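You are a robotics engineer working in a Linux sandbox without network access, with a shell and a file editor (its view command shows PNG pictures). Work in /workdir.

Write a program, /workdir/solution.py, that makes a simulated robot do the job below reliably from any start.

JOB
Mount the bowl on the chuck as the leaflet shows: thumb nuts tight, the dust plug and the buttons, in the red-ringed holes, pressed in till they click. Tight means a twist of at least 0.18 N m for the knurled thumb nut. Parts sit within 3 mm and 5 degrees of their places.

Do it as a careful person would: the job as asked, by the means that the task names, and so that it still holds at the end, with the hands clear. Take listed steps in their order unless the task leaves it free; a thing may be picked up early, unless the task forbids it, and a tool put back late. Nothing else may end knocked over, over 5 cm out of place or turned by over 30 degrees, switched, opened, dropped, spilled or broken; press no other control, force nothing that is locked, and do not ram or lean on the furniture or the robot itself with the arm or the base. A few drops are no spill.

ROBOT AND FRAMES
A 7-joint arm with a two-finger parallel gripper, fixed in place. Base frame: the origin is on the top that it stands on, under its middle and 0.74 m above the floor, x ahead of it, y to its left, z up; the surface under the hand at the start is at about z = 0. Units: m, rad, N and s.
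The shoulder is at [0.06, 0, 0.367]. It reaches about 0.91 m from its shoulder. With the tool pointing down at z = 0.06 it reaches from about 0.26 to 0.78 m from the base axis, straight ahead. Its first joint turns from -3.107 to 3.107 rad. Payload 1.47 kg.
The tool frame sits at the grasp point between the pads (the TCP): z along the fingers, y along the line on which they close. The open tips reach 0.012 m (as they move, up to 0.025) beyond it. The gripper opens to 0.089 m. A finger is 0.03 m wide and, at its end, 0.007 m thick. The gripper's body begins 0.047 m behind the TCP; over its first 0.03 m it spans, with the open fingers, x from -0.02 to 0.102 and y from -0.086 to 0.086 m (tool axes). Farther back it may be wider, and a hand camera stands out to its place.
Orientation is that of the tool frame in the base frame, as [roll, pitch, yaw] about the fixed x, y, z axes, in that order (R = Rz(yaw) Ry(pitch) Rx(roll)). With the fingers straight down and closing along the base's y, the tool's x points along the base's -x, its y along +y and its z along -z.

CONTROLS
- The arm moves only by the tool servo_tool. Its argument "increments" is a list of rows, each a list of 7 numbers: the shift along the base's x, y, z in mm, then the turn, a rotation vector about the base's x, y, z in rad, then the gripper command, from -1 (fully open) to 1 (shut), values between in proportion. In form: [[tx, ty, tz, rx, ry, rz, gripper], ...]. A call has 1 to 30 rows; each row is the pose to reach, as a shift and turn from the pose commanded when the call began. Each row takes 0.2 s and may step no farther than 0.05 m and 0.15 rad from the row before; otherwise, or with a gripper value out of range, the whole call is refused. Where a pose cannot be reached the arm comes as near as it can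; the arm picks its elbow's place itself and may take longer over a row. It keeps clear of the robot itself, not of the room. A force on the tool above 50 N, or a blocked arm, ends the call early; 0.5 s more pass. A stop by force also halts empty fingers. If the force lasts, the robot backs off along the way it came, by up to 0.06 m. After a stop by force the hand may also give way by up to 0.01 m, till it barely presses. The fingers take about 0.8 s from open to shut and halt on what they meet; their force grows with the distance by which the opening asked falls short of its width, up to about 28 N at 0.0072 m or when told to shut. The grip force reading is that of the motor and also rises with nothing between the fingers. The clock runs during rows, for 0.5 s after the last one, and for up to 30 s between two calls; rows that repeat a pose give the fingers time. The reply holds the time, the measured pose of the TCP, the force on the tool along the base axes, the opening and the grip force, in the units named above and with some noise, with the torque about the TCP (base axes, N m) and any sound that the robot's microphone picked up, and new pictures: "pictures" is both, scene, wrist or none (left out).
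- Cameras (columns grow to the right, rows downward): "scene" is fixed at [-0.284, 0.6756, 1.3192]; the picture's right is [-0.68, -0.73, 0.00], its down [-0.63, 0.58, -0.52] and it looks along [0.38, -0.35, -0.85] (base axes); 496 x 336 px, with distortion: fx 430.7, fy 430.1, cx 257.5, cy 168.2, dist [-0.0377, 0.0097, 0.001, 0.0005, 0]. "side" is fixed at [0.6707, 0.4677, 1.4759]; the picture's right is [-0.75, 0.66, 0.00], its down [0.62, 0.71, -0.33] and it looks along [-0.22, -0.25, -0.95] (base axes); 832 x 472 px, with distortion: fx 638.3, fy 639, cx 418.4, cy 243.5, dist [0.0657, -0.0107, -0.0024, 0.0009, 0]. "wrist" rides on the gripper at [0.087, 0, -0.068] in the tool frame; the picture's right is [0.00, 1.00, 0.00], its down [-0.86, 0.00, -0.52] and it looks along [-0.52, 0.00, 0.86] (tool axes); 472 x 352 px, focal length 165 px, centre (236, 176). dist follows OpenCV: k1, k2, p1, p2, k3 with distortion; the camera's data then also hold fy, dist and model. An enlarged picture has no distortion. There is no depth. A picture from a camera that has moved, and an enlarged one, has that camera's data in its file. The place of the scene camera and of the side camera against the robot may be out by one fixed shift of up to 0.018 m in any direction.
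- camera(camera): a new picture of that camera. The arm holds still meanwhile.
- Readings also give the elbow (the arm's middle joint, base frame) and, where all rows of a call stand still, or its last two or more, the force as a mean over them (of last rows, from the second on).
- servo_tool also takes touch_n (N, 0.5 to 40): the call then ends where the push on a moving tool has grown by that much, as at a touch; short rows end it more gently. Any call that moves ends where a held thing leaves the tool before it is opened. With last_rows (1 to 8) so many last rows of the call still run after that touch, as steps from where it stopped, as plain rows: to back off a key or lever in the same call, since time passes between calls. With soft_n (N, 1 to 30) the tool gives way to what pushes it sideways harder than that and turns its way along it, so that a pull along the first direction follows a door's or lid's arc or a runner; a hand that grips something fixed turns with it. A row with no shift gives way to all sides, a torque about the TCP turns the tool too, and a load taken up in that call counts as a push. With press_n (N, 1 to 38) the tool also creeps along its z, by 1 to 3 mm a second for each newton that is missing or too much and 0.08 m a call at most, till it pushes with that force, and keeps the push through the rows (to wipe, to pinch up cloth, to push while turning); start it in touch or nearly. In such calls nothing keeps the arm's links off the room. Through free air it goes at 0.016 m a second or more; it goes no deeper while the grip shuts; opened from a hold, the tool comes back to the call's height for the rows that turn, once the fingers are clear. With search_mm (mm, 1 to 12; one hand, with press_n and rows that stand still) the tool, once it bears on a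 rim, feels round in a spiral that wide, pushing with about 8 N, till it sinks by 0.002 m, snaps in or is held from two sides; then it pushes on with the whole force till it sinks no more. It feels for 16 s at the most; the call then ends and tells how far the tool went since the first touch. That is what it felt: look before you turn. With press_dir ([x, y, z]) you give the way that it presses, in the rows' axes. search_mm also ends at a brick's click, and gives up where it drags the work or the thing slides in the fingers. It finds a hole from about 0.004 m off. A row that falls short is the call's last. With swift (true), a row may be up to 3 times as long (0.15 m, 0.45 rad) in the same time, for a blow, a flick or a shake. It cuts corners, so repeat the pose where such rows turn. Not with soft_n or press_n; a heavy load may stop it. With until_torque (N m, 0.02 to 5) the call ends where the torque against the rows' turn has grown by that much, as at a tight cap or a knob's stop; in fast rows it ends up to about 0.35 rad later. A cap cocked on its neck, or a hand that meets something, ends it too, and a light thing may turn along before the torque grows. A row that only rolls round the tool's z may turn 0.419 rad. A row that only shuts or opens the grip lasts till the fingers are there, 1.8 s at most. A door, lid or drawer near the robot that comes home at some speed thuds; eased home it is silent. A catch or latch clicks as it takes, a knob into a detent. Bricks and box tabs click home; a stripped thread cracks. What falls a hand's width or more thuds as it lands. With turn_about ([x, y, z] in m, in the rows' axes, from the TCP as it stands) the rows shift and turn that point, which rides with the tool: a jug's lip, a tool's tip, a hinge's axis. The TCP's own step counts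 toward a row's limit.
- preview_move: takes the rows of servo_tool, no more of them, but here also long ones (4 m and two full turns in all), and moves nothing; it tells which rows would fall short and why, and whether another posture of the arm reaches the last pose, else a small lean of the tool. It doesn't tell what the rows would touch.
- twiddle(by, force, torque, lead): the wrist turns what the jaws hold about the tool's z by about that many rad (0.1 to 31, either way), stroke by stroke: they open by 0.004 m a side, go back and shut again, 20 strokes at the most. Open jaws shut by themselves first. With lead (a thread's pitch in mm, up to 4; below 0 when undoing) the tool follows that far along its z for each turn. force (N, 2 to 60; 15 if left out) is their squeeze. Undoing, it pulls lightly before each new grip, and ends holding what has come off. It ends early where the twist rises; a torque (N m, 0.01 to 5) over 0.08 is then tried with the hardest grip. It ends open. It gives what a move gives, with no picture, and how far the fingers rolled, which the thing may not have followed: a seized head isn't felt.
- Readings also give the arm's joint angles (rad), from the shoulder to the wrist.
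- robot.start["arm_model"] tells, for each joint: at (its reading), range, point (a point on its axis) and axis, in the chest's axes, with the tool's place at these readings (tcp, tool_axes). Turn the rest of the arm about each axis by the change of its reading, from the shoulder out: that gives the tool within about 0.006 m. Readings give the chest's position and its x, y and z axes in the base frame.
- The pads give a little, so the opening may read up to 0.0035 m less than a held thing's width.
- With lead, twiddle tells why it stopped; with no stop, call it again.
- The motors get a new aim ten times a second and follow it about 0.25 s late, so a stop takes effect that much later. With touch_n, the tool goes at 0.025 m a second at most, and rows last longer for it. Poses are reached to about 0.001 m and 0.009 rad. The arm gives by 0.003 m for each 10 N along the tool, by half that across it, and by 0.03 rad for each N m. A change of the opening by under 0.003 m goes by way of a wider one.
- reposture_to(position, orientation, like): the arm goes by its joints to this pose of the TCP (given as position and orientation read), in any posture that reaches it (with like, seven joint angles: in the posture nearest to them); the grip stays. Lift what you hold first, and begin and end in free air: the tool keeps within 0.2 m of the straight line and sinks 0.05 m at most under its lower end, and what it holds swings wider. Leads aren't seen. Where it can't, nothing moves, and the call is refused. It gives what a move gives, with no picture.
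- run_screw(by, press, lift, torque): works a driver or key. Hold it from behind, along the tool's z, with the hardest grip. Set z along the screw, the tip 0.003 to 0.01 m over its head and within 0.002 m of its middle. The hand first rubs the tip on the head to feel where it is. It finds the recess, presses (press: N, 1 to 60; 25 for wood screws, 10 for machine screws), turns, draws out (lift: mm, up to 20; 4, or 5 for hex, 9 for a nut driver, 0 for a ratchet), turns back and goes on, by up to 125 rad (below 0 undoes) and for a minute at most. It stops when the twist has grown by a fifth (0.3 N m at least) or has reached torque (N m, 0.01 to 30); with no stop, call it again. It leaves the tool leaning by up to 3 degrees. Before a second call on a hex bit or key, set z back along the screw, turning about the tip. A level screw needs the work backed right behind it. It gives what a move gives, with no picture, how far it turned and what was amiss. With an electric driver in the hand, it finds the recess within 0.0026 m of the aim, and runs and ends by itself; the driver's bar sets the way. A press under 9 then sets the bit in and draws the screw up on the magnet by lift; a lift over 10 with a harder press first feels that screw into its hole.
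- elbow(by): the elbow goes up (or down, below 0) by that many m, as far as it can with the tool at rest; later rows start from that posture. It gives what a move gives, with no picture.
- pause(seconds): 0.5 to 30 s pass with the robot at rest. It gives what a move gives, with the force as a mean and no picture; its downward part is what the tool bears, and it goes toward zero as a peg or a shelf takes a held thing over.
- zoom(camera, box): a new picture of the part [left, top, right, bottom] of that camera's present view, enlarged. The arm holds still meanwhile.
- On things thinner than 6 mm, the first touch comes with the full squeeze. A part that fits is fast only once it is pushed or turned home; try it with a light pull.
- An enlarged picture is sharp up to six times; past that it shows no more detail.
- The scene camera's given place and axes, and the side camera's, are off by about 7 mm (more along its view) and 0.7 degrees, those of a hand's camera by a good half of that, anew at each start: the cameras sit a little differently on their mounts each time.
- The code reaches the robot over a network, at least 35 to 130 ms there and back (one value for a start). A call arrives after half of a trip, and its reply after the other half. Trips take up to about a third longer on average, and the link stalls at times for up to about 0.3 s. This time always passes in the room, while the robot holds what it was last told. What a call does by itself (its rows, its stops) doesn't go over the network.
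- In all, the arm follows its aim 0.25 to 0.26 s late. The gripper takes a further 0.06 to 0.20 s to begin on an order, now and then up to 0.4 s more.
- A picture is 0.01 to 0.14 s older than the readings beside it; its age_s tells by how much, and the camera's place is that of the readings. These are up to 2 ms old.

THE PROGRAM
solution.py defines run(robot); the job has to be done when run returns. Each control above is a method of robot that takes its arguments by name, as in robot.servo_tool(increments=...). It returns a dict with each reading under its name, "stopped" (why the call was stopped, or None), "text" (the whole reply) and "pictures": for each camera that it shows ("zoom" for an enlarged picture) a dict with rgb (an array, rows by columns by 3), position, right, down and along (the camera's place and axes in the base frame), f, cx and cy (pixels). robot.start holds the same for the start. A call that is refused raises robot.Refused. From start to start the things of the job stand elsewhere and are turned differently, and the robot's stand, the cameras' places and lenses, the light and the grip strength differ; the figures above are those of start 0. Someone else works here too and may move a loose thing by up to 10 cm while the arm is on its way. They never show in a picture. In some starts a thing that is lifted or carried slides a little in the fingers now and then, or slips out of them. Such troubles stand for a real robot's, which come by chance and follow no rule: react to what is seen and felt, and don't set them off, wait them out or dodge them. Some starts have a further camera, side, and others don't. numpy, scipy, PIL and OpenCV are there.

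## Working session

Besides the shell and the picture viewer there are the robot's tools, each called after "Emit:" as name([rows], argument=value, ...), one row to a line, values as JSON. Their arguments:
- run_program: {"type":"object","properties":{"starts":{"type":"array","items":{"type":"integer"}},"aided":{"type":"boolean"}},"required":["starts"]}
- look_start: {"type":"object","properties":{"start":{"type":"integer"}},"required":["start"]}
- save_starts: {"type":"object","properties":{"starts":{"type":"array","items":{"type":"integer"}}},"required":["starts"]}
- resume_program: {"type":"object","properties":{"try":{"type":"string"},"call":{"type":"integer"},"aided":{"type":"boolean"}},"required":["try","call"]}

Start 0 reads:
clock: 0.0
position: [0.4473, 0.1192, 0.3131]
orientation: [3.142, 0.0, 3.141]
force: [-0.7, -0.5, -0.4]
moment: [0.02, 0.0, 0.02]
grip_width: 0.0889
grip_force: 0.0
joint angles: [1.628, -0.585, -1.161, 2.26, -0.574, 1.203, -2.374]
elbow: [0.1184, -0.1419, 0.6263]
chest position: [0.0, 0.0001, 0.3668]
chest axes: [[1.0, -0.0002, 0.0], [0.0002, 1.0, 0.0], [0.0, 0.0, 1.0]]
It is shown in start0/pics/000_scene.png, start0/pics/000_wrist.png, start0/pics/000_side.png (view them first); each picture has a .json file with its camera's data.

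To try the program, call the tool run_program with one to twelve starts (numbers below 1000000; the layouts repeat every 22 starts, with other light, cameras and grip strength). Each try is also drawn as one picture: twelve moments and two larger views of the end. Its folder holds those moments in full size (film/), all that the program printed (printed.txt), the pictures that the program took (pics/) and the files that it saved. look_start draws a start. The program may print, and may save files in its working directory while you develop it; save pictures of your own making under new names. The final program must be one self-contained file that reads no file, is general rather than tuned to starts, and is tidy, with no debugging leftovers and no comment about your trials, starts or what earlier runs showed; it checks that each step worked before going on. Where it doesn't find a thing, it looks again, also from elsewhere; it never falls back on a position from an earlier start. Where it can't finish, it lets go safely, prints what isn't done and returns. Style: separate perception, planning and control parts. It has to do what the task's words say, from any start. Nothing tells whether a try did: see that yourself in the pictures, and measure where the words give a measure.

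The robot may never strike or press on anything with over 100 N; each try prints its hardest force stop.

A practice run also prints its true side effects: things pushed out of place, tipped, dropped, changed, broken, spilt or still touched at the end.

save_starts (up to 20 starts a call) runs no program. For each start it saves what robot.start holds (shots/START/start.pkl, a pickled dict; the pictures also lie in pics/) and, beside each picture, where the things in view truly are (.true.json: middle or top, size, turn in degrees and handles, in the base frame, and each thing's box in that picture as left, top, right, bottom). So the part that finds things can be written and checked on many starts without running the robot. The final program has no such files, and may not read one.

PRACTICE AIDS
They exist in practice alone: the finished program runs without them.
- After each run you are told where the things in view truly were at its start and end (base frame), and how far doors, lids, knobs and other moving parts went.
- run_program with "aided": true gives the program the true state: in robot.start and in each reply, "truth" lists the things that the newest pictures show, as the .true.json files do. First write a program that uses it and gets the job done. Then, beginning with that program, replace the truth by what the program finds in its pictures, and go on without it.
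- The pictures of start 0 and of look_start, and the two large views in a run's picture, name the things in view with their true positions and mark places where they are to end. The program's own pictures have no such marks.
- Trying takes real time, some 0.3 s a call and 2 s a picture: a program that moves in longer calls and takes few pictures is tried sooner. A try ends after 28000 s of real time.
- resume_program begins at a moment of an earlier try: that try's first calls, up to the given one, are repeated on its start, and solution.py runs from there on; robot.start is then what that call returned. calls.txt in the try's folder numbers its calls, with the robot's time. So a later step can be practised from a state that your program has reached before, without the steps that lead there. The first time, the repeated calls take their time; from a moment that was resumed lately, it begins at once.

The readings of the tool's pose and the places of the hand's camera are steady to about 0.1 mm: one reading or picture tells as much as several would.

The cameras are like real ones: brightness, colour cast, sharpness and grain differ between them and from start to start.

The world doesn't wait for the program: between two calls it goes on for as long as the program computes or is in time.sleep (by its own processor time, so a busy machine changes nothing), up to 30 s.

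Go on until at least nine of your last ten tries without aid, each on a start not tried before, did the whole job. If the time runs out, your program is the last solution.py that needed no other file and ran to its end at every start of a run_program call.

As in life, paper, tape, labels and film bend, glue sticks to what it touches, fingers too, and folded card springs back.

```bash
cd /workdir; ls -laR . | head -50; cat start0/pics/*.json; nproc; free -g; python3 --version
```

```text
.:
total 16
drwxr-xr-x  4 agent agent 4096 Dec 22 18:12 .
drwxr-xr-x 22 root  root  4096 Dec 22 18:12 ..
drwxr-xr-x  2 agent agent 4096 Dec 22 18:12 pics
drwxr-xr-x  3 agent agent 4096 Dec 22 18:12 start0

./pics:
total 8
drwxr-xr-x 2 agent agent 4096 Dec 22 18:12 .
drwxr-xr-x 4 agent agent 4096 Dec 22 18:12 ..

./start0:
total 12
drwxr-xr-x 3 agent agent 4096 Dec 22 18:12 .
drwxr-xr-x 4 agent agent 4096 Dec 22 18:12 ..
drwxr-xr-x 2 agent agent 4096 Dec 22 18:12 pics

./start0/pics:
total 956
drwxr-xr-x 2 agent agent   4096 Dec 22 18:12 .
drwxr-xr-x 3 agent agent   4096 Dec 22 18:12 ..
-rw-r--r-- 1 agent agent    275 Jan  1  1970 000_scene.json
-rw-r--r-- 1 agent agent 227082 Jan  1  1970 000_scene.png
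-rw-r--r-- 1 agent agent    275 Jan  1  1970 000_side.json
-rw-r--r-- 1 agent agent 482149 Jan  1  1970 000_side.png
-rw-r--r-- 1 agent agent    195 Jan  1  1970 000_wrist.json
-rw-r--r-- 1 agent agent 242910 Jan  1  1970 000_wrist.png
{"position": [-0.284, 0.6756, 1.3192], "right": [-0.6795, -0.7337, 0.0], "down": [-0.6258, 0.5795, -0.5221], "along": [0.3831, -0.3547, -0.8529], "f": 430.7, "cx": 257.5, "cy": 168.2, "fy": 430.1, "dist": [-0.0377, 0.0097, 0.001, 0.0005, 0], "model": "radial", "age_s": 0.12}{"position": [0.6707, 0.4677, 1.4759], "right": [-0.752, 0.6591, 0.0], "down": [0.623, 0.7108, -0.3267], "along": [-0.2153, -0.2457, -0.9451], "f": 638.3, "cx": 418.4, "cy": 243.5, "fy": 639.0, "dist": [0.0657, -0.0107, -0.0024, 0.0009, 0], "model": "radial", "age_s": 0.059}{"position": [0.3594, 0.1196, 0.3818], "right": [-0.0013, 1.0, 0.0019], "down": [0.8564, 0.0001, 0.5163], "along": [0.5163, 0.0023, -0.8564], "f": 164.7, "cx": 236.0, "cy": 176.0, "age_s": 0.038}2
               total        used        free      shared  buff/cache   available
Mem:               3           0           3           0           0           3
Swap:              0           0           0
Python 3.13.15
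```

View /workdir/start0/pics/000_scene.png

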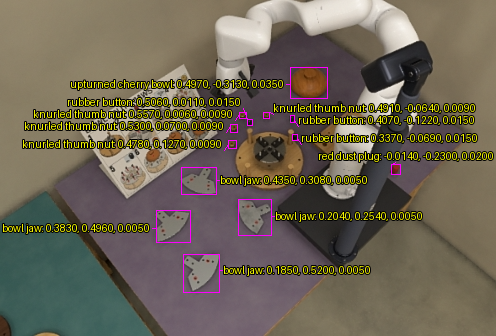

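View /workdir/start0/pics/000_wrist.png

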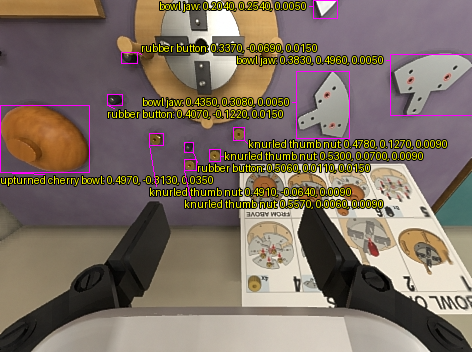

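View /workdir/start0/pics/000_side.png

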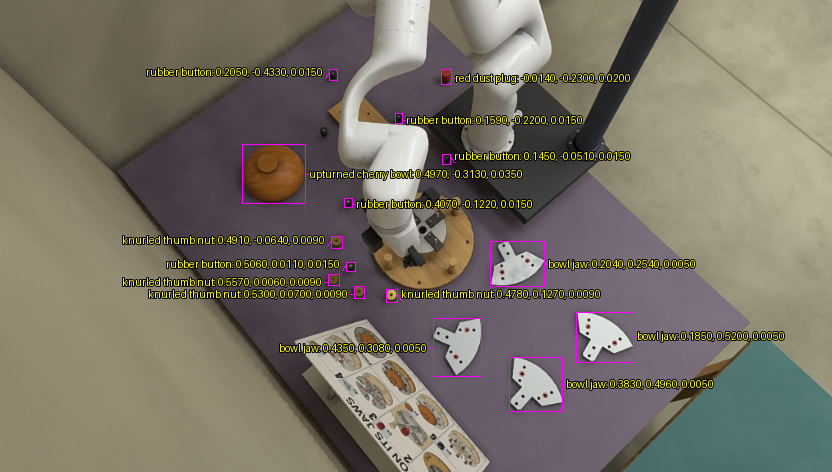

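Emit:
save_starts(starts=[0,1,2,3,4,5,6,7,8,9,10,11,12,13,14,15,16,17,18,19])

```text
shots/0: start.pkl, pics/000_scene.true.json, pics/000_wrist.true.json, pics/000_side.true.json
shots/1: start.pkl, pics/000_scene.true.json, pics/000_wrist.true.json, pics/000_side.true.json
shots/2: start.pkl, pics/000_scene.true.json, pics/000_wrist.true.json, pics/000_side.true.json
shots/3: start.pkl, pics/000_scene.true.json, pics/000_wrist.true.json, pics/000_side.true.json
shots/4: start.pkl, pics/000_scene.true.json, pics/000_wrist.true.json, pics/000_side.true.json
shots/5: start.pkl, pics/000_scene.true.json, pics/000_wrist.true.json, pics/000_side.true.json
shots/6: start.pkl, pics/000_scene.true.json, pics/000_wrist.true.json, pics/000_side.true.json
shots/7: start.pkl, pics/000_scene.true.json, pics/000_wrist.true.json, pics/000_side.true.json
shots/8: start.pkl, pics/000_scene.true.json, pics/000_wrist.true.json, pics/000_side.true.json
shots/9: start.pkl, pics/000_scene.true.json, pics/000_wrist.true.json, pics/000_side.true.json
shots/10: start.pkl, pics/000_scene.true.json, pics/000_wrist.true.json, pics/000_side.true.json
shots/11: start.pkl, pics/000_scene.true.json, pics/000_wrist.true.json, pics/000_side.true.json
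shots/12: start.pkl, pics/000_scene.true.json, pics/000_wrist.true.json, pics/000_side.true.json
shots/13: start.pkl, pics/000_scene.true.json, pics/000_wrist.true.json, pics/000_side.true.json
shots/14: start.pkl, pics/000_scene.true.json, pics/000_wrist.true.json, pics/000_side.true.json
shots/15: start.pkl, pics/000_scene.true.json, pics/000_wrist.true.json, pics/000_side.true.json
shots/16: start.pkl, pics/000_scene.true.json, pics/000_wrist.true.json, pics/000_side.true.json
shots/17: start.pkl, pics/000_scene.true.json, pics/000_wrist.true.json, pics/000_side.true.json
shots/18: start.pkl, pics/000_scene.true.json, pics/000_wrist.true.json, pics/000_side.true.json
shots/19: start.pkl, pics/000_scene.true.json, pics/000_wrist.true.json, pics/000_side.true.json
```

Emit:
look_start(start=1)

```text
clock: 0.0
position: [0.5019, 0.0157, 0.3492]
orientation: [-3.142, 0.0, -3.141]
force: [0.0, 0.2, -0.1]
moment: [-0.02, 0.02, 0.03]
grip_width: 0.0888
grip_force: 0.1
joint angles: [1.627, -0.702, -1.281, 2.046, -0.681, 1.384, -2.564]
elbow: [0.121, -0.1738, 0.6009]
chest position: [0.0002, -0.0, 0.3671]
chest axes: [[1.0, -0.0002, 0.0], [0.0002, 1.0, 0.0], [0.0, 0.0, 1.0]]
pictures: runs/002_start1/pics/000_scene.png, runs/002_start1/pics/000_wrist.png, runs/002_start1/pics/000_side.png
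```

```bash
cd /workdir; ls shots/0 shots/0/pics; cat shots/0/pics/000_side.true.json; echo; python3 -c "
import pickle
s=pickle.load(open('shots/0/start.pkl','rb'))
for k,v in s.items():
    if k!='pictures': print(k, repr(v))
for k,v in s['pictures'].items():
    print(k,{a:(b if a!='rgb' else b.shape) for a,b in v.items()})
"; pip list 2>/dev/null
```

```text
shots/0:
pics
start.pkl

shots/0/pics:
000_scene.json
000_scene.png
000_scene.true.json
000_side.json
000_side.png
000_side.true.json
000_wrist.json
000_wrist.png
000_wrist.true.json
{"time_s": 0.0, "things": [{"name": "bowl jaw", "centre": [0.204, 0.254, 0.005], "size": [0.143, 0.106, 0.01], "yaw": -17.0, "tilt": 0, "foot_top_z": [0.0, 0.01], "box": [490, 241, 544, 286]}, {"name": "bowl jaw", "centre": [0.185, 0.52, 0.005], "size": [0.143, 0.106, 0.01], "yaw": 105.0, "tilt": 0, "foot_top_z": [0.0, 0.01], "box": [576, 312, 633, 362]}, {"name": "bowl jaw", "centre": [0.435, 0.308, 0.005], "size": [0.143, 0.106, 0.01], "yaw": 25.0, "tilt": 0, "foot_top_z": [0.0, 0.01], "box": [433, 318, 481, 376]}, {"name": "bowl jaw", "centre": [0.383, 0.496, 0.005], "size": [0.143, 0.106, 0.01], "yaw": 95.0, "tilt": 0, "foot_top_z": [0.0, 0.01], "box": [509, 357, 562, 411]}, {"name": "upturned cherry bowl", "centre": [0.497, -0.313, 0.035], "size": [0.156, 0.156, 0.07], "yaw": -35.0, "tilt": 0, "foot_top_z": [0.0, 0.07], "box": [242, 144, 305, 203]}, {"name": "red dust plug", "centre": [-0.014, -0.23, 0.02], "size": [0.025, 0.025, 0.04], "yaw": 70.0, "tilt": 0, "foot_top_z": [0.0, 0.04], "box": [441, 69, 451, 84]}, {"name": "knurled thumb nut", "centre": [0.478, 0.127, 0.009], "size": [0.026, 0.026, 0.018], "yaw": -75.0, "tilt": 0, "foot_top_z": [0.0, 0.018], "box": [386, 289, 397, 302]}, {"name": "rubber button", "centre": [0.337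, -0.069, 0.015], "size": [0.019, 0.019, 0.029], "yaw": -163.0, "tilt": 0, "foot_top_z": [0.0, 0.029]}, {"name": "rubber button", "centre": [0.506, 0.011, 0.015], "size": [0.019, 0.019, 0.029], "yaw": -42.0, "tilt": 0, "foot_top_z": [0.0, 0.029], "box": [346, 262, 355, 271]}, {"name": "knurled thumb nut", "centre": [0.53, 0.07, 0.009], "size": [0.026, 0.026, 0.018], "yaw": -31.0, "tilt": 0, "foot_top_z": [0.0, 0.018], "box": [354, 286, 364, 298]}, {"name": "rubber button", "centre": [0.205, -0.433, 0.015], "size": [0.019, 0.019, 0.029], "yaw": 33.0, "tilt": 0, "foot_top_z": [0.0, 0.029], "box": [329, 69, 337, 80]}, {"name": "knurled thumb nut", "centre": [0.491, -0.064, 0.009], "size": [0.026, 0.026, 0.018], "yaw": -159.0, "tilt": 0, "foot_top_z": [0.0, 0.018], "box": [331, 236, 342, 248]}, {"name": "rubber button", "centre": [0.145, -0.051, 0.015], "size": [0.019, 0.019, 0.029], "yaw": 46.0, "tilt": 0, "foot_top_z": [0.0, 0.029], "box": [442, 154, 450, 164]}, {"name": "rubber button", "centre": [0.407, -0.122, 0.015], "size": [0.019, 0.019, 0.029], "yaw": -85.0, "tilt": 0, "foot_top_z": [0.0, 0.029], "box": [344, 198, 352, 207]}, {"name": "knurled thumb nut", "centre": [0.557, 0.006, 0.009], "size": [0.026, 0.026, 0.018], "yaw": 42.0, "tilt": 0, "foot_top_z": [0.0, 0.018], "box": [328, 274, 339, 285]}, {"name": "rubber button", "centre": [0.159, -0.22, 0.015], "size": [0.019, 0.019, 0.029], "yaw": -168.0, "tilt": 0, "foot_top_z": [0.0, 0.029], "box": [395, 113, 402, 123]}]}
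stopped None
text 'clock: 0.0\nposition: [0.4473, 0.1192, 0.3131]\norientation: [3.142, 0.0, 3.141]\nforce: [-0.7, -0.5, -0.4]\nmoment: [0.02, 0.0, 0.02]\ngrip_width: 0.0889\ngrip_force: 0.0\njoint angles: [1.628, -0.585, -1.161, 2.26, -0.574, 1.203, -2.374]\nelbow: [0.1184, -0.1419, 0.6263]\nchest position: [0.0, 0.0001, 0.3668]\nchest axes: [[1.0, -0.0002, 0.0], [0.0002, 1.0, 0.0], [0.0, 0.0, 1.0]]'
clock 0.0
position [0.4473, 0.1192, 0.3131]
orientation [3.142, 0.0, 3.141]
force [-0.7, -0.5, -0.4]
moment [0.02, 0.0, 0.02]
grip_width 0.0889
grip_force 0.0
joint angles [1.628, -0.585, -1.161, 2.26, -0.574, 1.203, -2.374]
elbow [0.1184, -0.1419, 0.6263]
chest position [0.0, 0.0001, 0.3668]
chest axes [[1.0, -0.0002, 0.0], [0.0002, 1.0, 0.0], [0.0, 0.0, 1.0]]
arm_model {'at': [1.62892, -0.58521, -1.16152, 2.26003, -0.57439, 1.20201, -2.374], 'range': [[-3.05433, 3.05433], [-2.02458, 2.05949], [-3.05433, 3.05433], [-0.05236, 3.15905], [-3.05433, 3.05433], [-1.65806, 3.10669], [-3.05433, 3.05433]], 'point': [[0.06, 0.0, 0.0], [0.06, 0.0, 0.0], [0.0694, -0.1616, 0.2443], [0.1165, -0.1414, 0.2558], [0.3926, 0.0663, 0.193], [0.3926, 0.0663, 0.193], [0.4473, 0.1191, 0.096]], 'axis': [[0.0, 0.0, 1.0], [-0.9983, -0.0581, 0.0], [0.0321, -0.5514, 0.8336], [-0.4417, 0.7404, 0.5067], [0.6715, 0.6474, -0.3605], [-0.6941, 0.7199, -0.0001], [0.0, -0.0001, -1.0]], 'slides': [False, False, False, False, False, False, False], 'tcp': [0.4473, 0.1191, -0.0538], 'tool_axes': [[-1.0, 0.0005, 0.0], [0.0005, 1.0, -0.0001], [0.0, -0.0001, -1.0]]}
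scene {'position': array([-0.284 ,  0.6756,  1.3192]), 'right': array([-0.6795, -0.7337,  0.    ]), 'down': array([-0.6258,  0.5795, -0.5221]), 'along': array([ 0.3831, -0.3547, -0.8529]), 'f': 430.7, 'cx': 257.5, 'cy': 168.2, 'fy': 430.1, 'dist': array([-0.0377,  0.0097,  0.001 ,  0.0005,  0.    ]), 'model': 'radial', 'age_s': 0.12, 'rgb': (336, 496, 3)}
wrist {'position': array([0.3594, 0.1196, 0.3818]), 'right': array([-0.0013,  1.    ,  0.0019]), 'down': array([8.564e-01, 1.000e-04, 5.163e-01]), 'along': array([ 0.5163,  0.0023, -0.8564]), 'f': 164.7, 'cx': 236.0, 'cy': 176.0, 'age_s': 0.038, 'rgb': (352, 472, 3)}
side {'position': array([0.6707, 0.4677, 1.4759]), 'right': array([-0.752 ,  0.6591,  0.    ]), 'down': array([ 0.623 ,  0.7108, -0.3267]), 'along': array([-0.2153, -0.2457, -0.9451]), 'f': 638.3, 'cx': 418.4, 'cy': 243.5, 'fy': 639.0, 'dist': array([ 0.0657, -0.0107, -0.0024,  0.0009,  0.    ]), 'model': 'radial', 'age_s': 0.059, 'rgb': (472, 832, 3)}
```

View /workdir/runs/002_start1/pics/000_side.png

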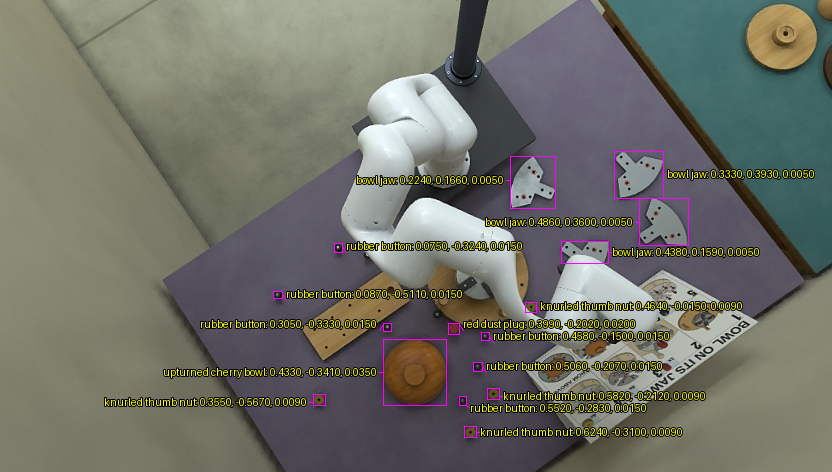

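View /workdir/runs/002_start1/pics/000_wrist.png

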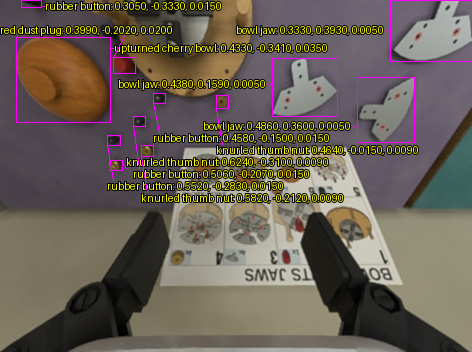

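```bash
cd /workdir; cat > solution.py <<'EOF'
import numpy as np, pickle
from PIL import Image
from scipy.spatial.transform import Rotation as Rot
def run(robot):
    print(robot.start.keys())
    print(robot.start.get('truth'))
    def save(r,name,cam='zoom'):
        p=r['pictures'][cam]
        Image.fromarray(p['rgb']).save(name+'.png')
        print(name,{k:(v if k!='rgb' else v.shape) for k,v in p.items()})
    r=robot.zoom(camera='wrist',box=[230,150,472,320]); save(r,'leaf0')
    r=robot.zoom(camera='wrist',box=[120,0,290,130]); save(r,'chuck0')
    r=robot.zoom(camera='scene',box=[80,50,230,210]); save(r,'leaf1')
    r=robot.zoom(camera='side',box=[290,310,500,472]); save(r,'leaf2')
    print(r['text'])
    print(r.keys())
EOF
```

```text
(no output)
```

Emit:
run_program(starts=[0], aided=true)

```text
start 0: the program ran to its end; ended at 1 s after 4 calls; force stops 0; side effects: none; picture: runs/003_start0/film.png
truly, at the start (base frame, m): bowl jaw middle [0.204, 0.254, 0.005], turned -17.0 degrees; bowl jaw middle [0.185, 0.52, 0.005], turned 105.0 degrees; bowl jaw middle [0.435, 0.308, 0.005], turned 25.0 degrees; bowl jaw middle [0.383, 0.496, 0.005], turned 95.0 degrees; upturned cherry bowl middle [0.497, -0.313, 0.035], turned -35.0 degrees; red dust plug middle [-0.014, -0.23, 0.02], turned 70.0 degrees; knurled thumb nut middle [0.478, 0.127, 0.009], turned -75.0 degrees; rubber button middle [0.337, -0.069, 0.015], turned -163.0 degrees; rubber button middle [0.506, 0.011, 0.015], turned -42.0 degrees; knurled thumb nut middle [0.53, 0.07, 0.009], turned -31.0 degrees; rubber button middle [0.205, -0.433, 0.015], turned 33.0 degrees; knurled thumb nut middle [0.491, -0.064, 0.009], turned -159.0 degrees; rubber button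 middle [0.145, -0.051, 0.015], turned 46.0 degrees; rubber button middle [0.407, -0.122, 0.015], turned -85.0 degrees; knurled thumb nut middle [0.557, 0.006, 0.009], turned 42.0 degrees; rubber button middle [0.159, -0.22, 0.015], turned -168.0 degrees
truly, at the end (base frame, m): bowl jaw middle [0.204, 0.254, 0.005], turned -17.0 degrees; bowl jaw middle [0.185, 0.52, 0.005], turned 105.0 degrees; bowl jaw middle [0.435, 0.308, 0.005], turned 25.0 degrees; bowl jaw middle [0.383, 0.496, 0.005], turned 95.0 degrees; upturned cherry bowl middle [0.497, -0.313, 0.035], turned -35.0 degrees; red dust plug middle [-0.014, -0.23, 0.02], turned 70.0 degrees; knurled thumb nut middle [0.478, 0.127, 0.009], turned -75.0 degrees; rubber button middle [0.337, -0.069, 0.015], turned -163.0 degrees; rubber button middle [0.506, 0.011, 0.015], turned -42.0 degrees; knurled thumb nut middle [0.53, 0.07, 0.009], turned -31.0 degrees; rubber button middle [0.205, -0.433, 0.015], turned 33.0 degrees; knurled thumb nut middle [0.491, -0.064, 0.009], turned -159.0 degrees; rubber button middle [0.145, -0.051, 0.015], turned 46.0 degrees; rubber button middle [0.407, -0.122, 0.015], turned -85.0 degrees; knurled thumb nut middle [0.557, 0.006, 0.009], turned 42.0 degrees; rubber button middle [0.159, -0.22, 0.015], turned -168.0 degrees
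n', 'centre': [0.337, -0.069, 0.015], 'size': [0.019, 0.019, 0.029], 'yaw': -163.0, 'tilt': 0, 'foot_top_z': [0.0, 0.029]}, {'name': 'rubber button', 'centre': [0.506, 0.011, 0.015], 'size': [0.019, 0.019, 0.029], 'yaw': -42.0, 'tilt': 0, 'foot_top_z': [0.0, 0.029]}, {'name': 'knurled thumb nut', 'centre': [0.53, 0.07, 0.009], 'size': [0.026, 0.026, 0.018], 'yaw': -31.0, 'tilt': 0, 'foot_top_z': [0.0, 0.018]}, {'name': 'rubber button', 'centre': [0.205, -0.433, 0.015], 'size': [0.019, 0.019, 0.029], 'yaw': 33.0, 'tilt': 0, 'foot_top_z': [0.0, 0.029]}, {'name': 'knurled thumb nut', 'centre': [0.491, -0.064, 0.009], 'size': [0.026, 0.026, 0.018], 'yaw': -159.0, 'tilt': 0, 'foot_top_z': [0.0, 0.018]}, {'name': 'rubber button', 'centre': [0.145, -0.051, 0.015], 'size': [0.019, 0.019, 0.029], 'yaw': 46.0, 'tilt': 0, 'foot_top_z': [0.0, 0.029]}, {'name': 'rubber button', 'centre': [0.407, -0.122, 0.015], 'size': [0.019, 0.019, 0.029], 'yaw': -85.0, 'tilt': 0, 'foot_top_z': [0.0, 0.029]}, {'name': 'knurled thumb nut', 'centre': [0.557, 0.006, 0.009], 'size': [0.026, 0.026, 0.018], 'yaw': 42.0, 'tilt': 0, 'foot_top_z': [0.0, 0.018]}, {'name': 'rubber button', 'centre': [0.159, -0.22, 0.015], 'size': [0.019, 0.019, 0.029], 'yaw': -168.0, 'tilt': 0, 'foot_top_z': [0.0, 0.029]}]
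leaf0 {'position': array([0.3593, 0.1196, 0.3819]), 'right': array([-0.0014,  1.    ,  0.0018]), 'down': array([8.565e-01, 3.000e-04, 5.160e-01]), 'along': array([ 0.516 ,  0.0023, -0.8565]), 'f': 321.2, 'cx': 11.7, 'cy': 60.9, 'age_s': 0.025, 'rgb': (352, 472, 3)}
chuck0 {'position': array([0.3593, 0.1197, 0.3819]), 'right': array([-0.0015,  1.    ,  0.002 ]), 'down': array([8.565e-01, 3.000e-04, 5.161e-01]), 'along': array([ 0.5161,  0.0024, -0.8565]), 'f': 445.9, 'cx': 319.9, 'cy': 476.6, 'age_s': 0.032, 'rgb': (352, 472, 3)}
leaf1 {'position': array([-0.284 ,  0.6756,  1.3192]), 'right': array([-0.6795, -0.7337,  0.    ]), 'down': array([-0.6258,  0.5795, -0.5221]), 'along': array([ 0.3831, -0.3547, -0.8529]), 'f': 880.6, 'cx': 459.3, 'cy': 244.6, 'age_s': 0.065, 'rgb': (331, 496, 3)}
leaf2 {'position': array([0.6707, 0.4677, 1.4759]), 'right': array([-0.752 ,  0.6591,  0.    ]), 'down': array([ 0.623 ,  0.7108, -0.3267]), 'along': array([-0.2153, -0.2457, -0.9451]), 'f': 1882.1, 'cx': 484.6, 'cy': -195.8, 'age_s': 0.111, 'rgb': (474, 832, 3)}
2.95 times; it has an f, cx and cy of its own
dict_keys(['stopped', 'text', '2.95 times; it has an f, cx and cy of its own', 'truth', 'pictures'])
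```

```bash
cd /workdir; ls -R runs/003_start0; cat runs/003_start0/calls.txt
```

```text
runs/003_start0:
calls.txt
chuck0.png
film
film.png
leaf0.png
leaf1.png
leaf2.png
pics
printed.txt
solution.py

runs/003_start0/film:
00_0s.png
01_0s.png
02_0s.png
03_0s.png
04_0s.png
05_0s.png
06_1s.png
07_1s.png
08_1s.png
09_1s.png
10_1s.png
11_1s.png

runs/003_start0/pics:
000_scene.json
000_scene.png
000_side.json
000_side.png
000_wrist.json
000_wrist.png
001_zoom.json
001_zoom.png
002_zoom.json
002_zoom.png
003_zoom.json
003_zoom.png
004_zoom.json
004_zoom.png
1 0.1 s zoom
2 0.4 s zoom
3 0.6 s zoom
4 0.8 s zoom
```

View /workdir/runs/003_start0/film.png

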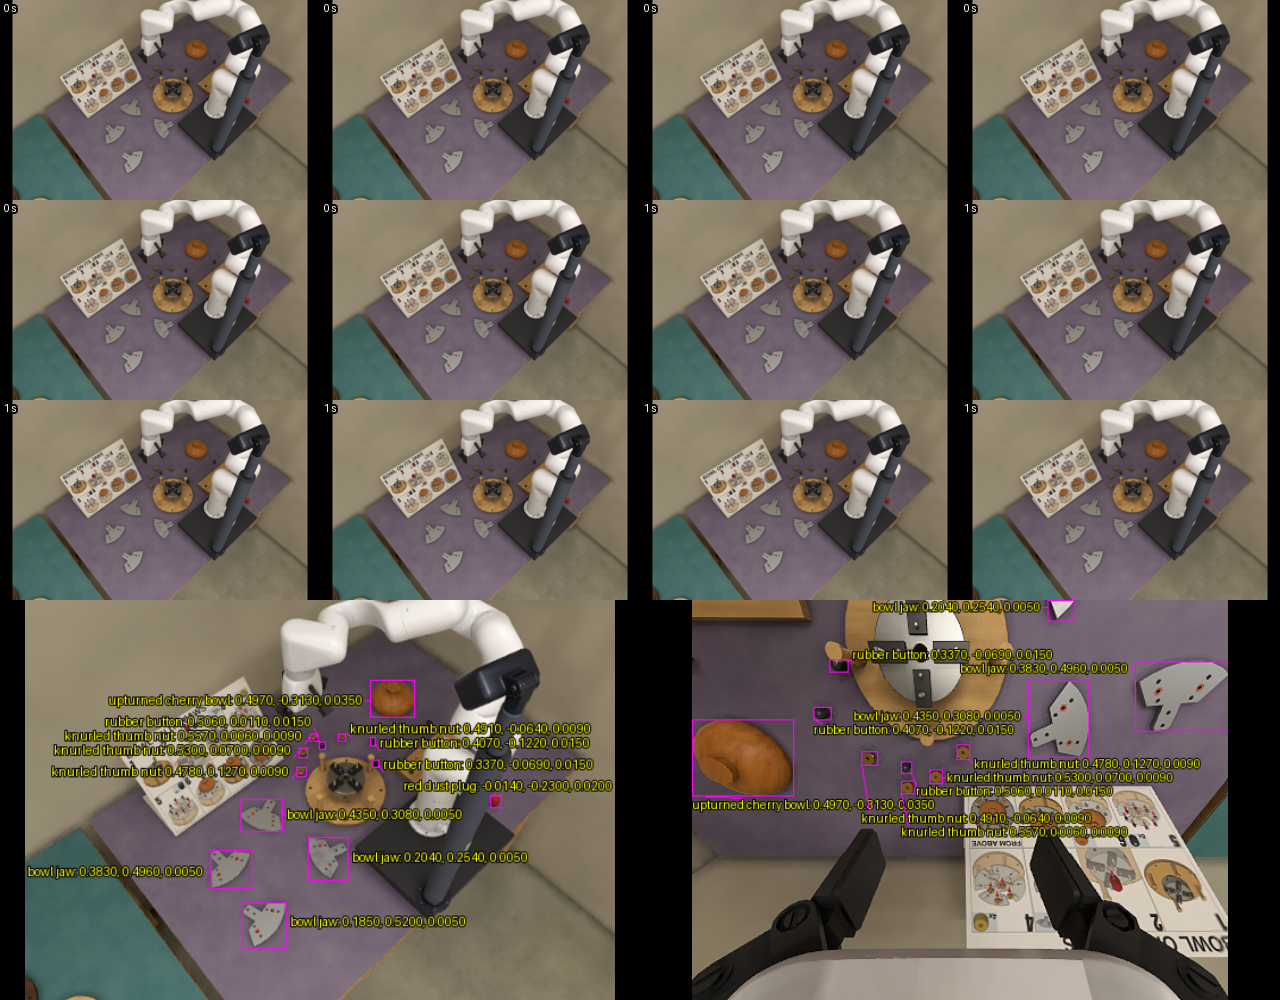

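```bash
cd /workdir; mkdir -p tmp; cat > mont.py <<'EOF'
import sys
from PIL import Image
def mont(files,out,cols=2,scale=1.0,rot=0):
    ims=[Image.open(f).convert('RGB') for f in files]
    if rot: ims=[i.rotate(rot,expand=True) for i in ims]
    if scale!=1: ims=[i.resize((int(i.width*scale),int(i.height*scale)),Image.LANCZOS) for i in ims]
    w=max(i.width for i in ims);h=max(i.height for i in ims)
    rows=(len(ims)+cols-1)//cols
    M=Image.new('RGB',(w*cols,h*rows))
    for k,i in enumerate(ims): M.paste(i,((k%cols)*w,(k//cols)*h))
    M.save(out)
if __name__=='__main__':
    mont(sys.argv[5:],sys.argv[1],int(sys.argv[2]),float(sys.argv[3]),int(sys.argv[4]))
EOF
python3 mont.py tmp/m.png 2 1 0 runs/003_start0/{leaf0,chuck0,leaf1,leaf2}.png
```

```text
(no output)
```

View /workdir/tmp/m.png

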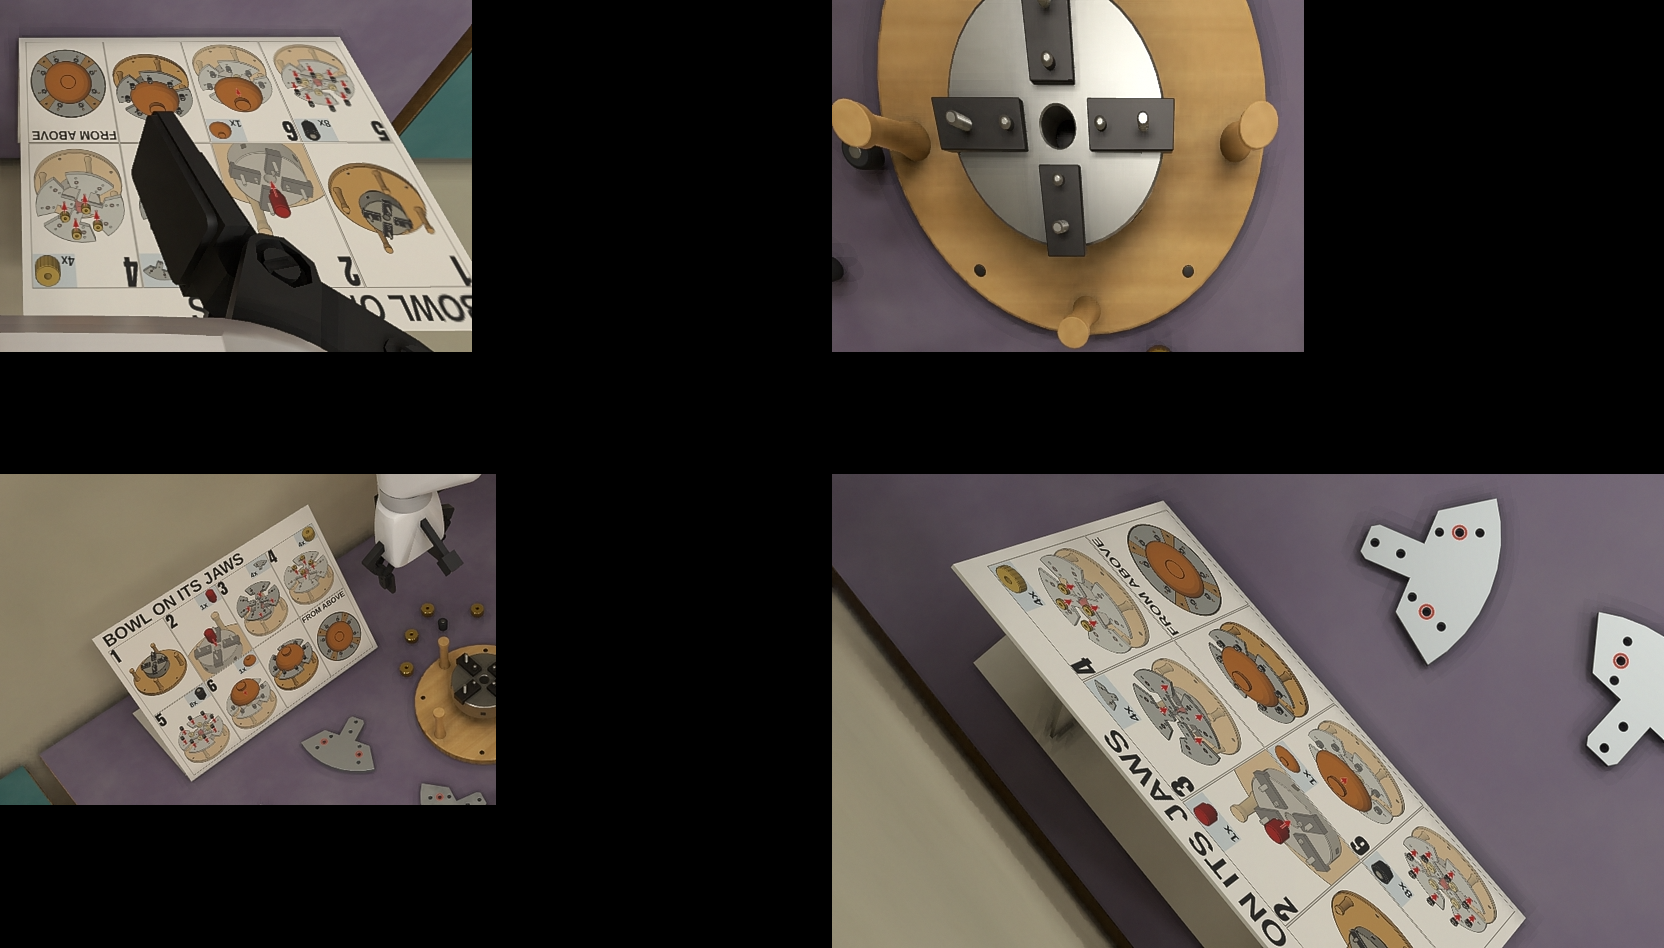

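```bash
cd /workdir; cat > explib.py <<'EOF'
import numpy as np, pickle
from PIL import Image
from scipy.spatial.transform import Rotation as Rot
def Rdown(yaw, pitch=0.0):
    return Rot.from_euler('z',yaw).as_matrix()@Rot.from_euler('y',pitch).as_matrix()@np.diag([-1.,1,-1])
class A:
    def __init__(s,robot):
        s.r=robot; st=robot.start
        s.p=np.array(st['position']); s.R=Rot.from_euler('xyz',st['orientation']).as_matrix(); s.g=-1; s.last=st
    def go(s,p,R=None,g=None,step=0.04,**kw):
        p=np.array(p,float); R=s.R if R is None else R; g=s.g if g is None else g
        d=p-s.p; w=Rot.from_matrix(R@s.R.T).as_rotvec()
        n=int(max(1,np.ceil(np.linalg.norm(d)/step),np.ceil(np.linalg.norm(w)/0.13)))
        if n>29:
            s.go(s.p+d/2,Rot.from_rotvec(w/2).as_matrix()@s.R,g,step,**kw); return s.go(p,R,g,step,**kw)
        rows=[[*(d*1000*k/n),*(w*k/n),g] for k in range(1,n+1)]
        rows=[[float(x) for x in r] for r in rows]
        r=s.r.servo_tool(increments=rows,**kw)
        s.p,s.R,s.g,s.last=p,R,g,r
        if r['stopped']:
            print('stopped',r['stopped']); s.p=np.array(r['position'])
        return r
    def cam(s,name,cam='wrist'):
        r=s.r.camera(camera=cam); p=r['pictures'][cam]; s.save(p,name); return p
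    def save(s,p,name):
        Image.fromarray(p['rgb']).save(name+'.png')
        pickle.dump({k:v for k,v in p.items() if k!='rgb'},open(name+'.pkl','wb'))
    def zoom(s,name,box,cam='wrist'):
        r=s.r.zoom(camera=cam,box=[float(b) for b in box]); p=r['pictures']['zoom']; s.save(p,name); return p
    def zoom_at(s,name,base,X,z=6,cam='wrist'):
        u,v=proj(base,X); H,W=base['rgb'].shape[:2]; w,h=W/z/2,H/z/2
        u=np.clip(u,w,W-w); v=np.clip(v,h,H-h)
        return s.zoom(name,[u-w,v-h,u+w,v+h],cam)
def proj(c,X):
    d=np.array(X)-c['position']
    return np.array([c['cx']+c['f']*d@c['right']/(d@c['along']),c['cy']+c['f']*d@c['down']/(d@c['along'])])
EOF
cat > exp1.py <<'EOF'
def run(robot):
    a=A(robot)
    r=a.go([0.42,0.29,0.25],Rdown(0,-0.0))
    print(r['text'])
    b=a.cam('w0')
    r=a.go([0.40,0.30,0.42],Rdown(0,0.0))
    b=a.cam('w1')
    sc=robot.start['pictures']['scene']
    k=0
    for (u,v) in [(113,143),(135,133),(155,119),(176,106),(131,175),(152,163),(169,151),(188,139)]:
        a.zoom('s%d'%k,[u-41,v-28,u+41,v+28],'scene'); k+=1
    r=a.go([0.50,0.30,0.30],Rdown(0,-0.3))
    b=a.cam('w2')
    print(r['text'])
EOF
cat explib.py exp1.py > solution.py
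```

```text
(no output)
```

Emit:
run_program(starts=[0])

```text
start 0: the program ran to its end; ended at 7 s after 14 calls; force stops 0; side effects: none; picture: runs/004_start0/film.png
truly, at the start (base frame, m): bowl jaw middle [0.204, 0.254, 0.005], turned -17.0 degrees; bowl jaw middle [0.185, 0.52, 0.005], turned 105.0 degrees; bowl jaw middle [0.435, 0.308, 0.005], turned 25.0 degrees; bowl jaw middle [0.383, 0.496, 0.005], turned 95.0 degrees; upturned cherry bowl middle [0.497, -0.313, 0.035], turned -35.0 degrees; red dust plug middle [-0.014, -0.23, 0.02], turned 70.0 degrees; knurled thumb nut middle [0.478, 0.127, 0.009], turned -75.0 degrees; rubber button middle [0.337, -0.069, 0.015], turned -163.0 degrees; rubber button middle [0.506, 0.011, 0.015], turned -42.0 degrees; knurled thumb nut middle [0.53, 0.07, 0.009], turned -31.0 degrees; rubber button middle [0.205, -0.433, 0.015], turned 33.0 degrees; knurled thumb nut middle [0.491, -0.064, 0.009], turned -159.0 degrees; rubber button middle [0.145, -0.051, 0.015], turned 46.0 degrees; rubber button middle [0.407, -0.122, 0.015], turned -85.0 degrees; knurled thumb nut middle [0.557, 0.006, 0.009], turned 42.0 degrees; rubber button middle [0.159, -0.22, 0.015], turned -168.0 degrees
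truly, at the end (base frame, m): bowl jaw middle [0.204, 0.254, 0.005], turned -17.0 degrees; bowl jaw middle [0.185, 0.52, 0.005], turned 105.0 degrees; bowl jaw middle [0.435, 0.308, 0.005], turned 25.0 degrees; bowl jaw middle [0.383, 0.496, 0.005], turned 95.0 degrees; upturned cherry bowl middle [0.497, -0.313, 0.035], turned -35.0 degrees; red dust plug middle [-0.014, -0.23, 0.02], turned 70.0 degrees; knurled thumb nut middle [0.478, 0.127, 0.009], turned -75.0 degrees; rubber button middle [0.337, -0.069, 0.015], turned -163.0 degrees; rubber button middle [0.506, 0.011, 0.015], turned -42.0 degrees; knurled thumb nut middle [0.53, 0.07, 0.009], turned -31.0 degrees; rubber button middle [0.205, -0.433, 0.015], turned 33.0 degrees; knurled thumb nut middle [0.491, -0.064, 0.009], turned -159.0 degrees; rubber button middle [0.145, -0.051, 0.015], turned 46.0 degrees; rubber button middle [0.407, -0.122, 0.015], turned -85.0 degrees; knurled thumb nut middle [0.557, 0.006, 0.009], turned 42.0 degrees; rubber button middle [0.159, -0.22, 0.015], turned -168.0 degrees
clock: 1.6
position: [0.4204, 0.2888, 0.2504]
orientation: [-3.14, -0.001, 3.14]
force: [0.1, 0.0, 0.0]
moment: [-0.03, 0.02, 0.01]
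grip_width: 0.0889
grip_force: 0.0
joint angles: [2.506, -0.319, -1.768, 2.176, -0.391, 0.941, -2.173]
elbow: [0.1693, -0.021, 0.6416]
joints allow a turn about the tool's z of: [5.411, -1.222]
chest position: [0.0, 0.0001, 0.3668]
chest axes: [[1.0, 0.0001, 0.0], [-0.0001, 1.0, 0.0], [0.0, 0.0, 1.0]]
clock: 7.0
position: [0.4991, 0.301, 0.3005]
orientation: [-3.138, 0.295, -3.14]
force: [-0.1, 0.1, -1.2]
moment: [-0.04, -0.03, -0.01]
grip_width: 0.0889
grip_force: 0.1
joint angles: [2.602, -0.265, -1.874, 2.072, -0.607, 0.845, -2.077]
elbow: [0.1652, -0.0024, 0.6445]
joints allow a turn about the tool's z of: [5.236, -1.222]
chest position: [0.0, 0.0001, 0.3668]
chest axes: [[1.0, 0.0, 0.0], [0.0, 1.0, 0.0], [0.0, 0.0, 1.0]]
```

```bash
cd /workdir; d=runs/004_start0; python3 mont.py tmp/m.png 3 1 0 $d/s{0,1,2,3,4,5,6,7}.png; python3 mont.py tmp/m2.png 3 1 180 $d/w{0,1,2}.png
```

```text
(no output)
```

View /workdir/tmp/m.png

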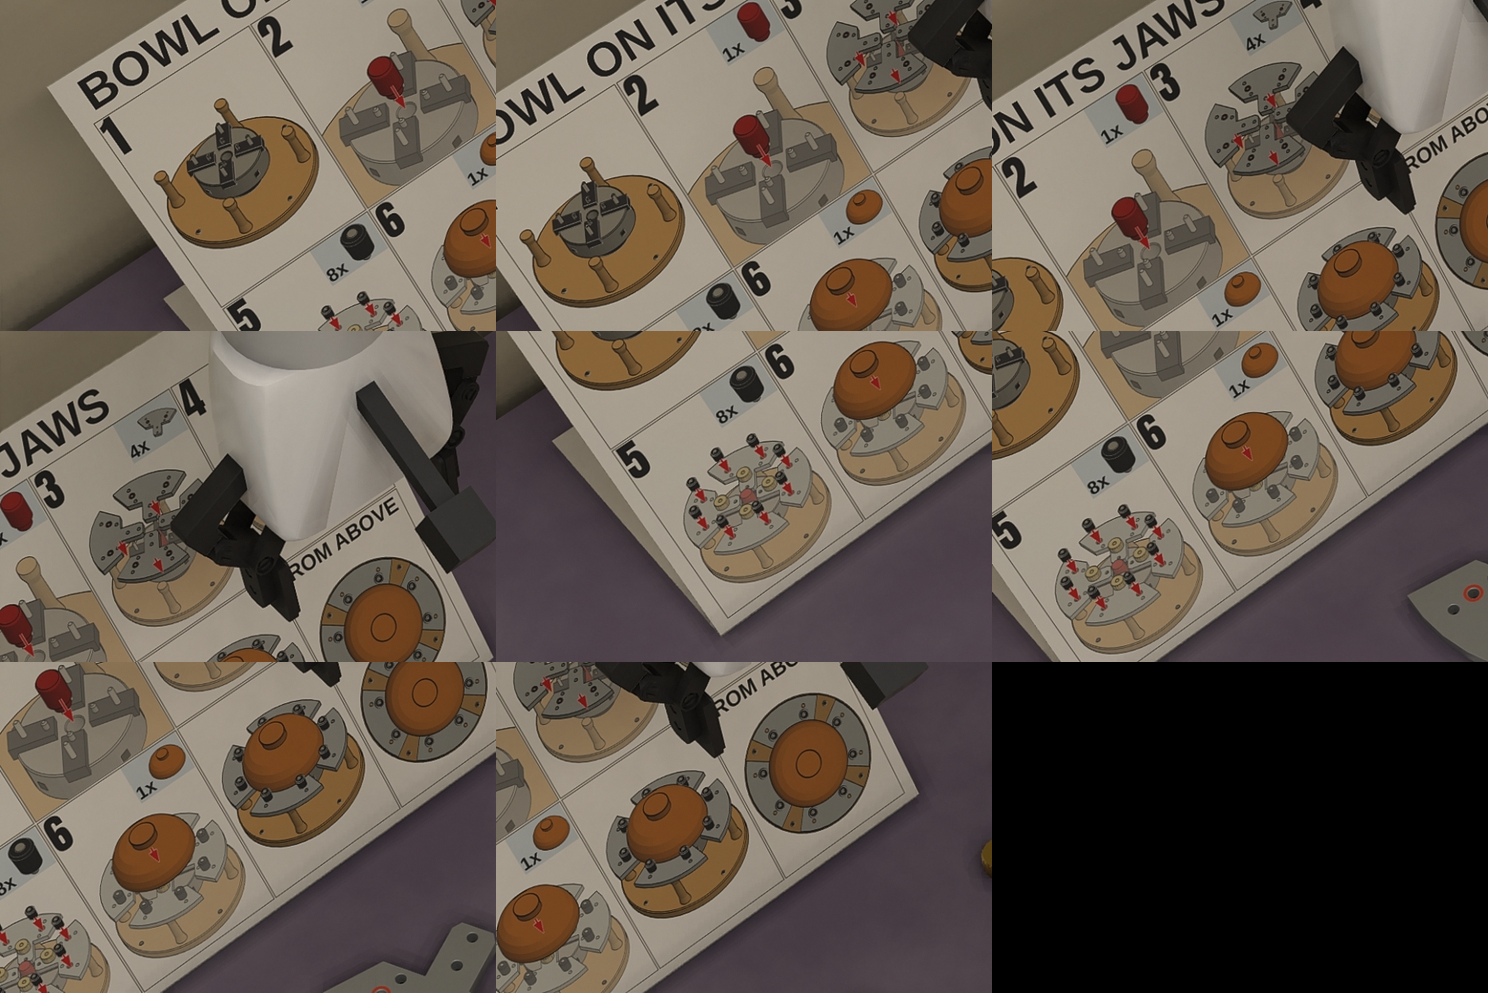

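View /workdir/tmp/m2.png

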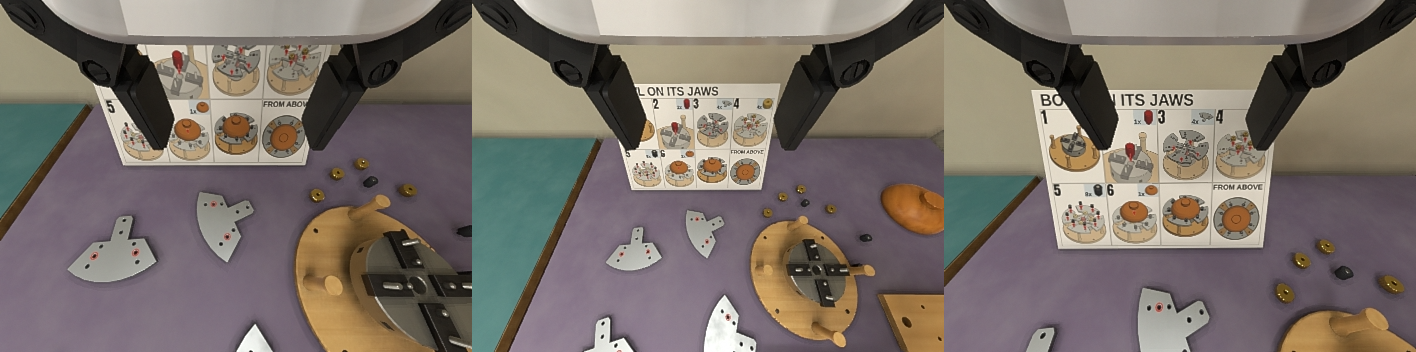

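```bash
cd /workdir; cat > exp1.py <<'EOF'
def run(robot):
    a=A(robot)
    r=a.go([0.52,0.30,0.33],Rdown(0,-0.65))
    b=a.cam('w2')
    for k,X in enumerate([(0.70,0.40,0.16),(0.70,0.33,0.16),(0.70,0.26,0.16),(0.70,0.19,0.16),(0.64,0.40,0.06),(0.64,0.33,0.06),(0.64,0.26,0.06),(0.64,0.19,0.06)]):
        a.zoom_at('p%d'%k,b,X,4.5)
    # chuck
    C=np.array([0.33,0.065,0.07])
    for k,(yaw,dx,z) in enumerate([(0,0.03,0.2),(0,-0.12,0.15),(1.0,0.03,0.2),(-1.0,-0.05,0.16)]):
        p=C+np.array([np.cos(yaw)*dx,np.sin(yaw)*dx,0]); p[2]=z
        if k==1: p[0]=0.27
        r=a.go(p,Rdown(yaw)); print(r['position'],r['orientation'])
        b=a.cam('c%d'%k); a.zoom_at('cz%d'%k,b,C,2.5)
    a.go([0.4,0.1,0.2],Rdown(0))
    for name,X,z in [('jaw',(0.435,0.308,0.005),2.5),('nut',(0.478,0.127,0.009),6),('but',(0.407,-0.122,0.015),6),('bowl',(0.497,-0.313,0.035),2)]:
        X=np.array(X)
        for k,(dx,h,pitch) in enumerate([(0.06,0.12,0),(-0.05,0.07 if name!='bowl' else 0.13,0)]):
            a.go([a.p[0],a.p[1],0.16])
            a.go([X[0]+dx,X[1],0.16],Rdown(0,pitch))
            a.go([X[0]+dx,X[1],h if name!='nut' else 0.14],Rdown(0,pitch))
            b=a.cam('%s%d'%(name,k)); a.zoom_at('%sz%d'%(name,k),b,X,z)
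EOF
cat explib.py exp1.py > solution.py
```

```text
(no output)
```

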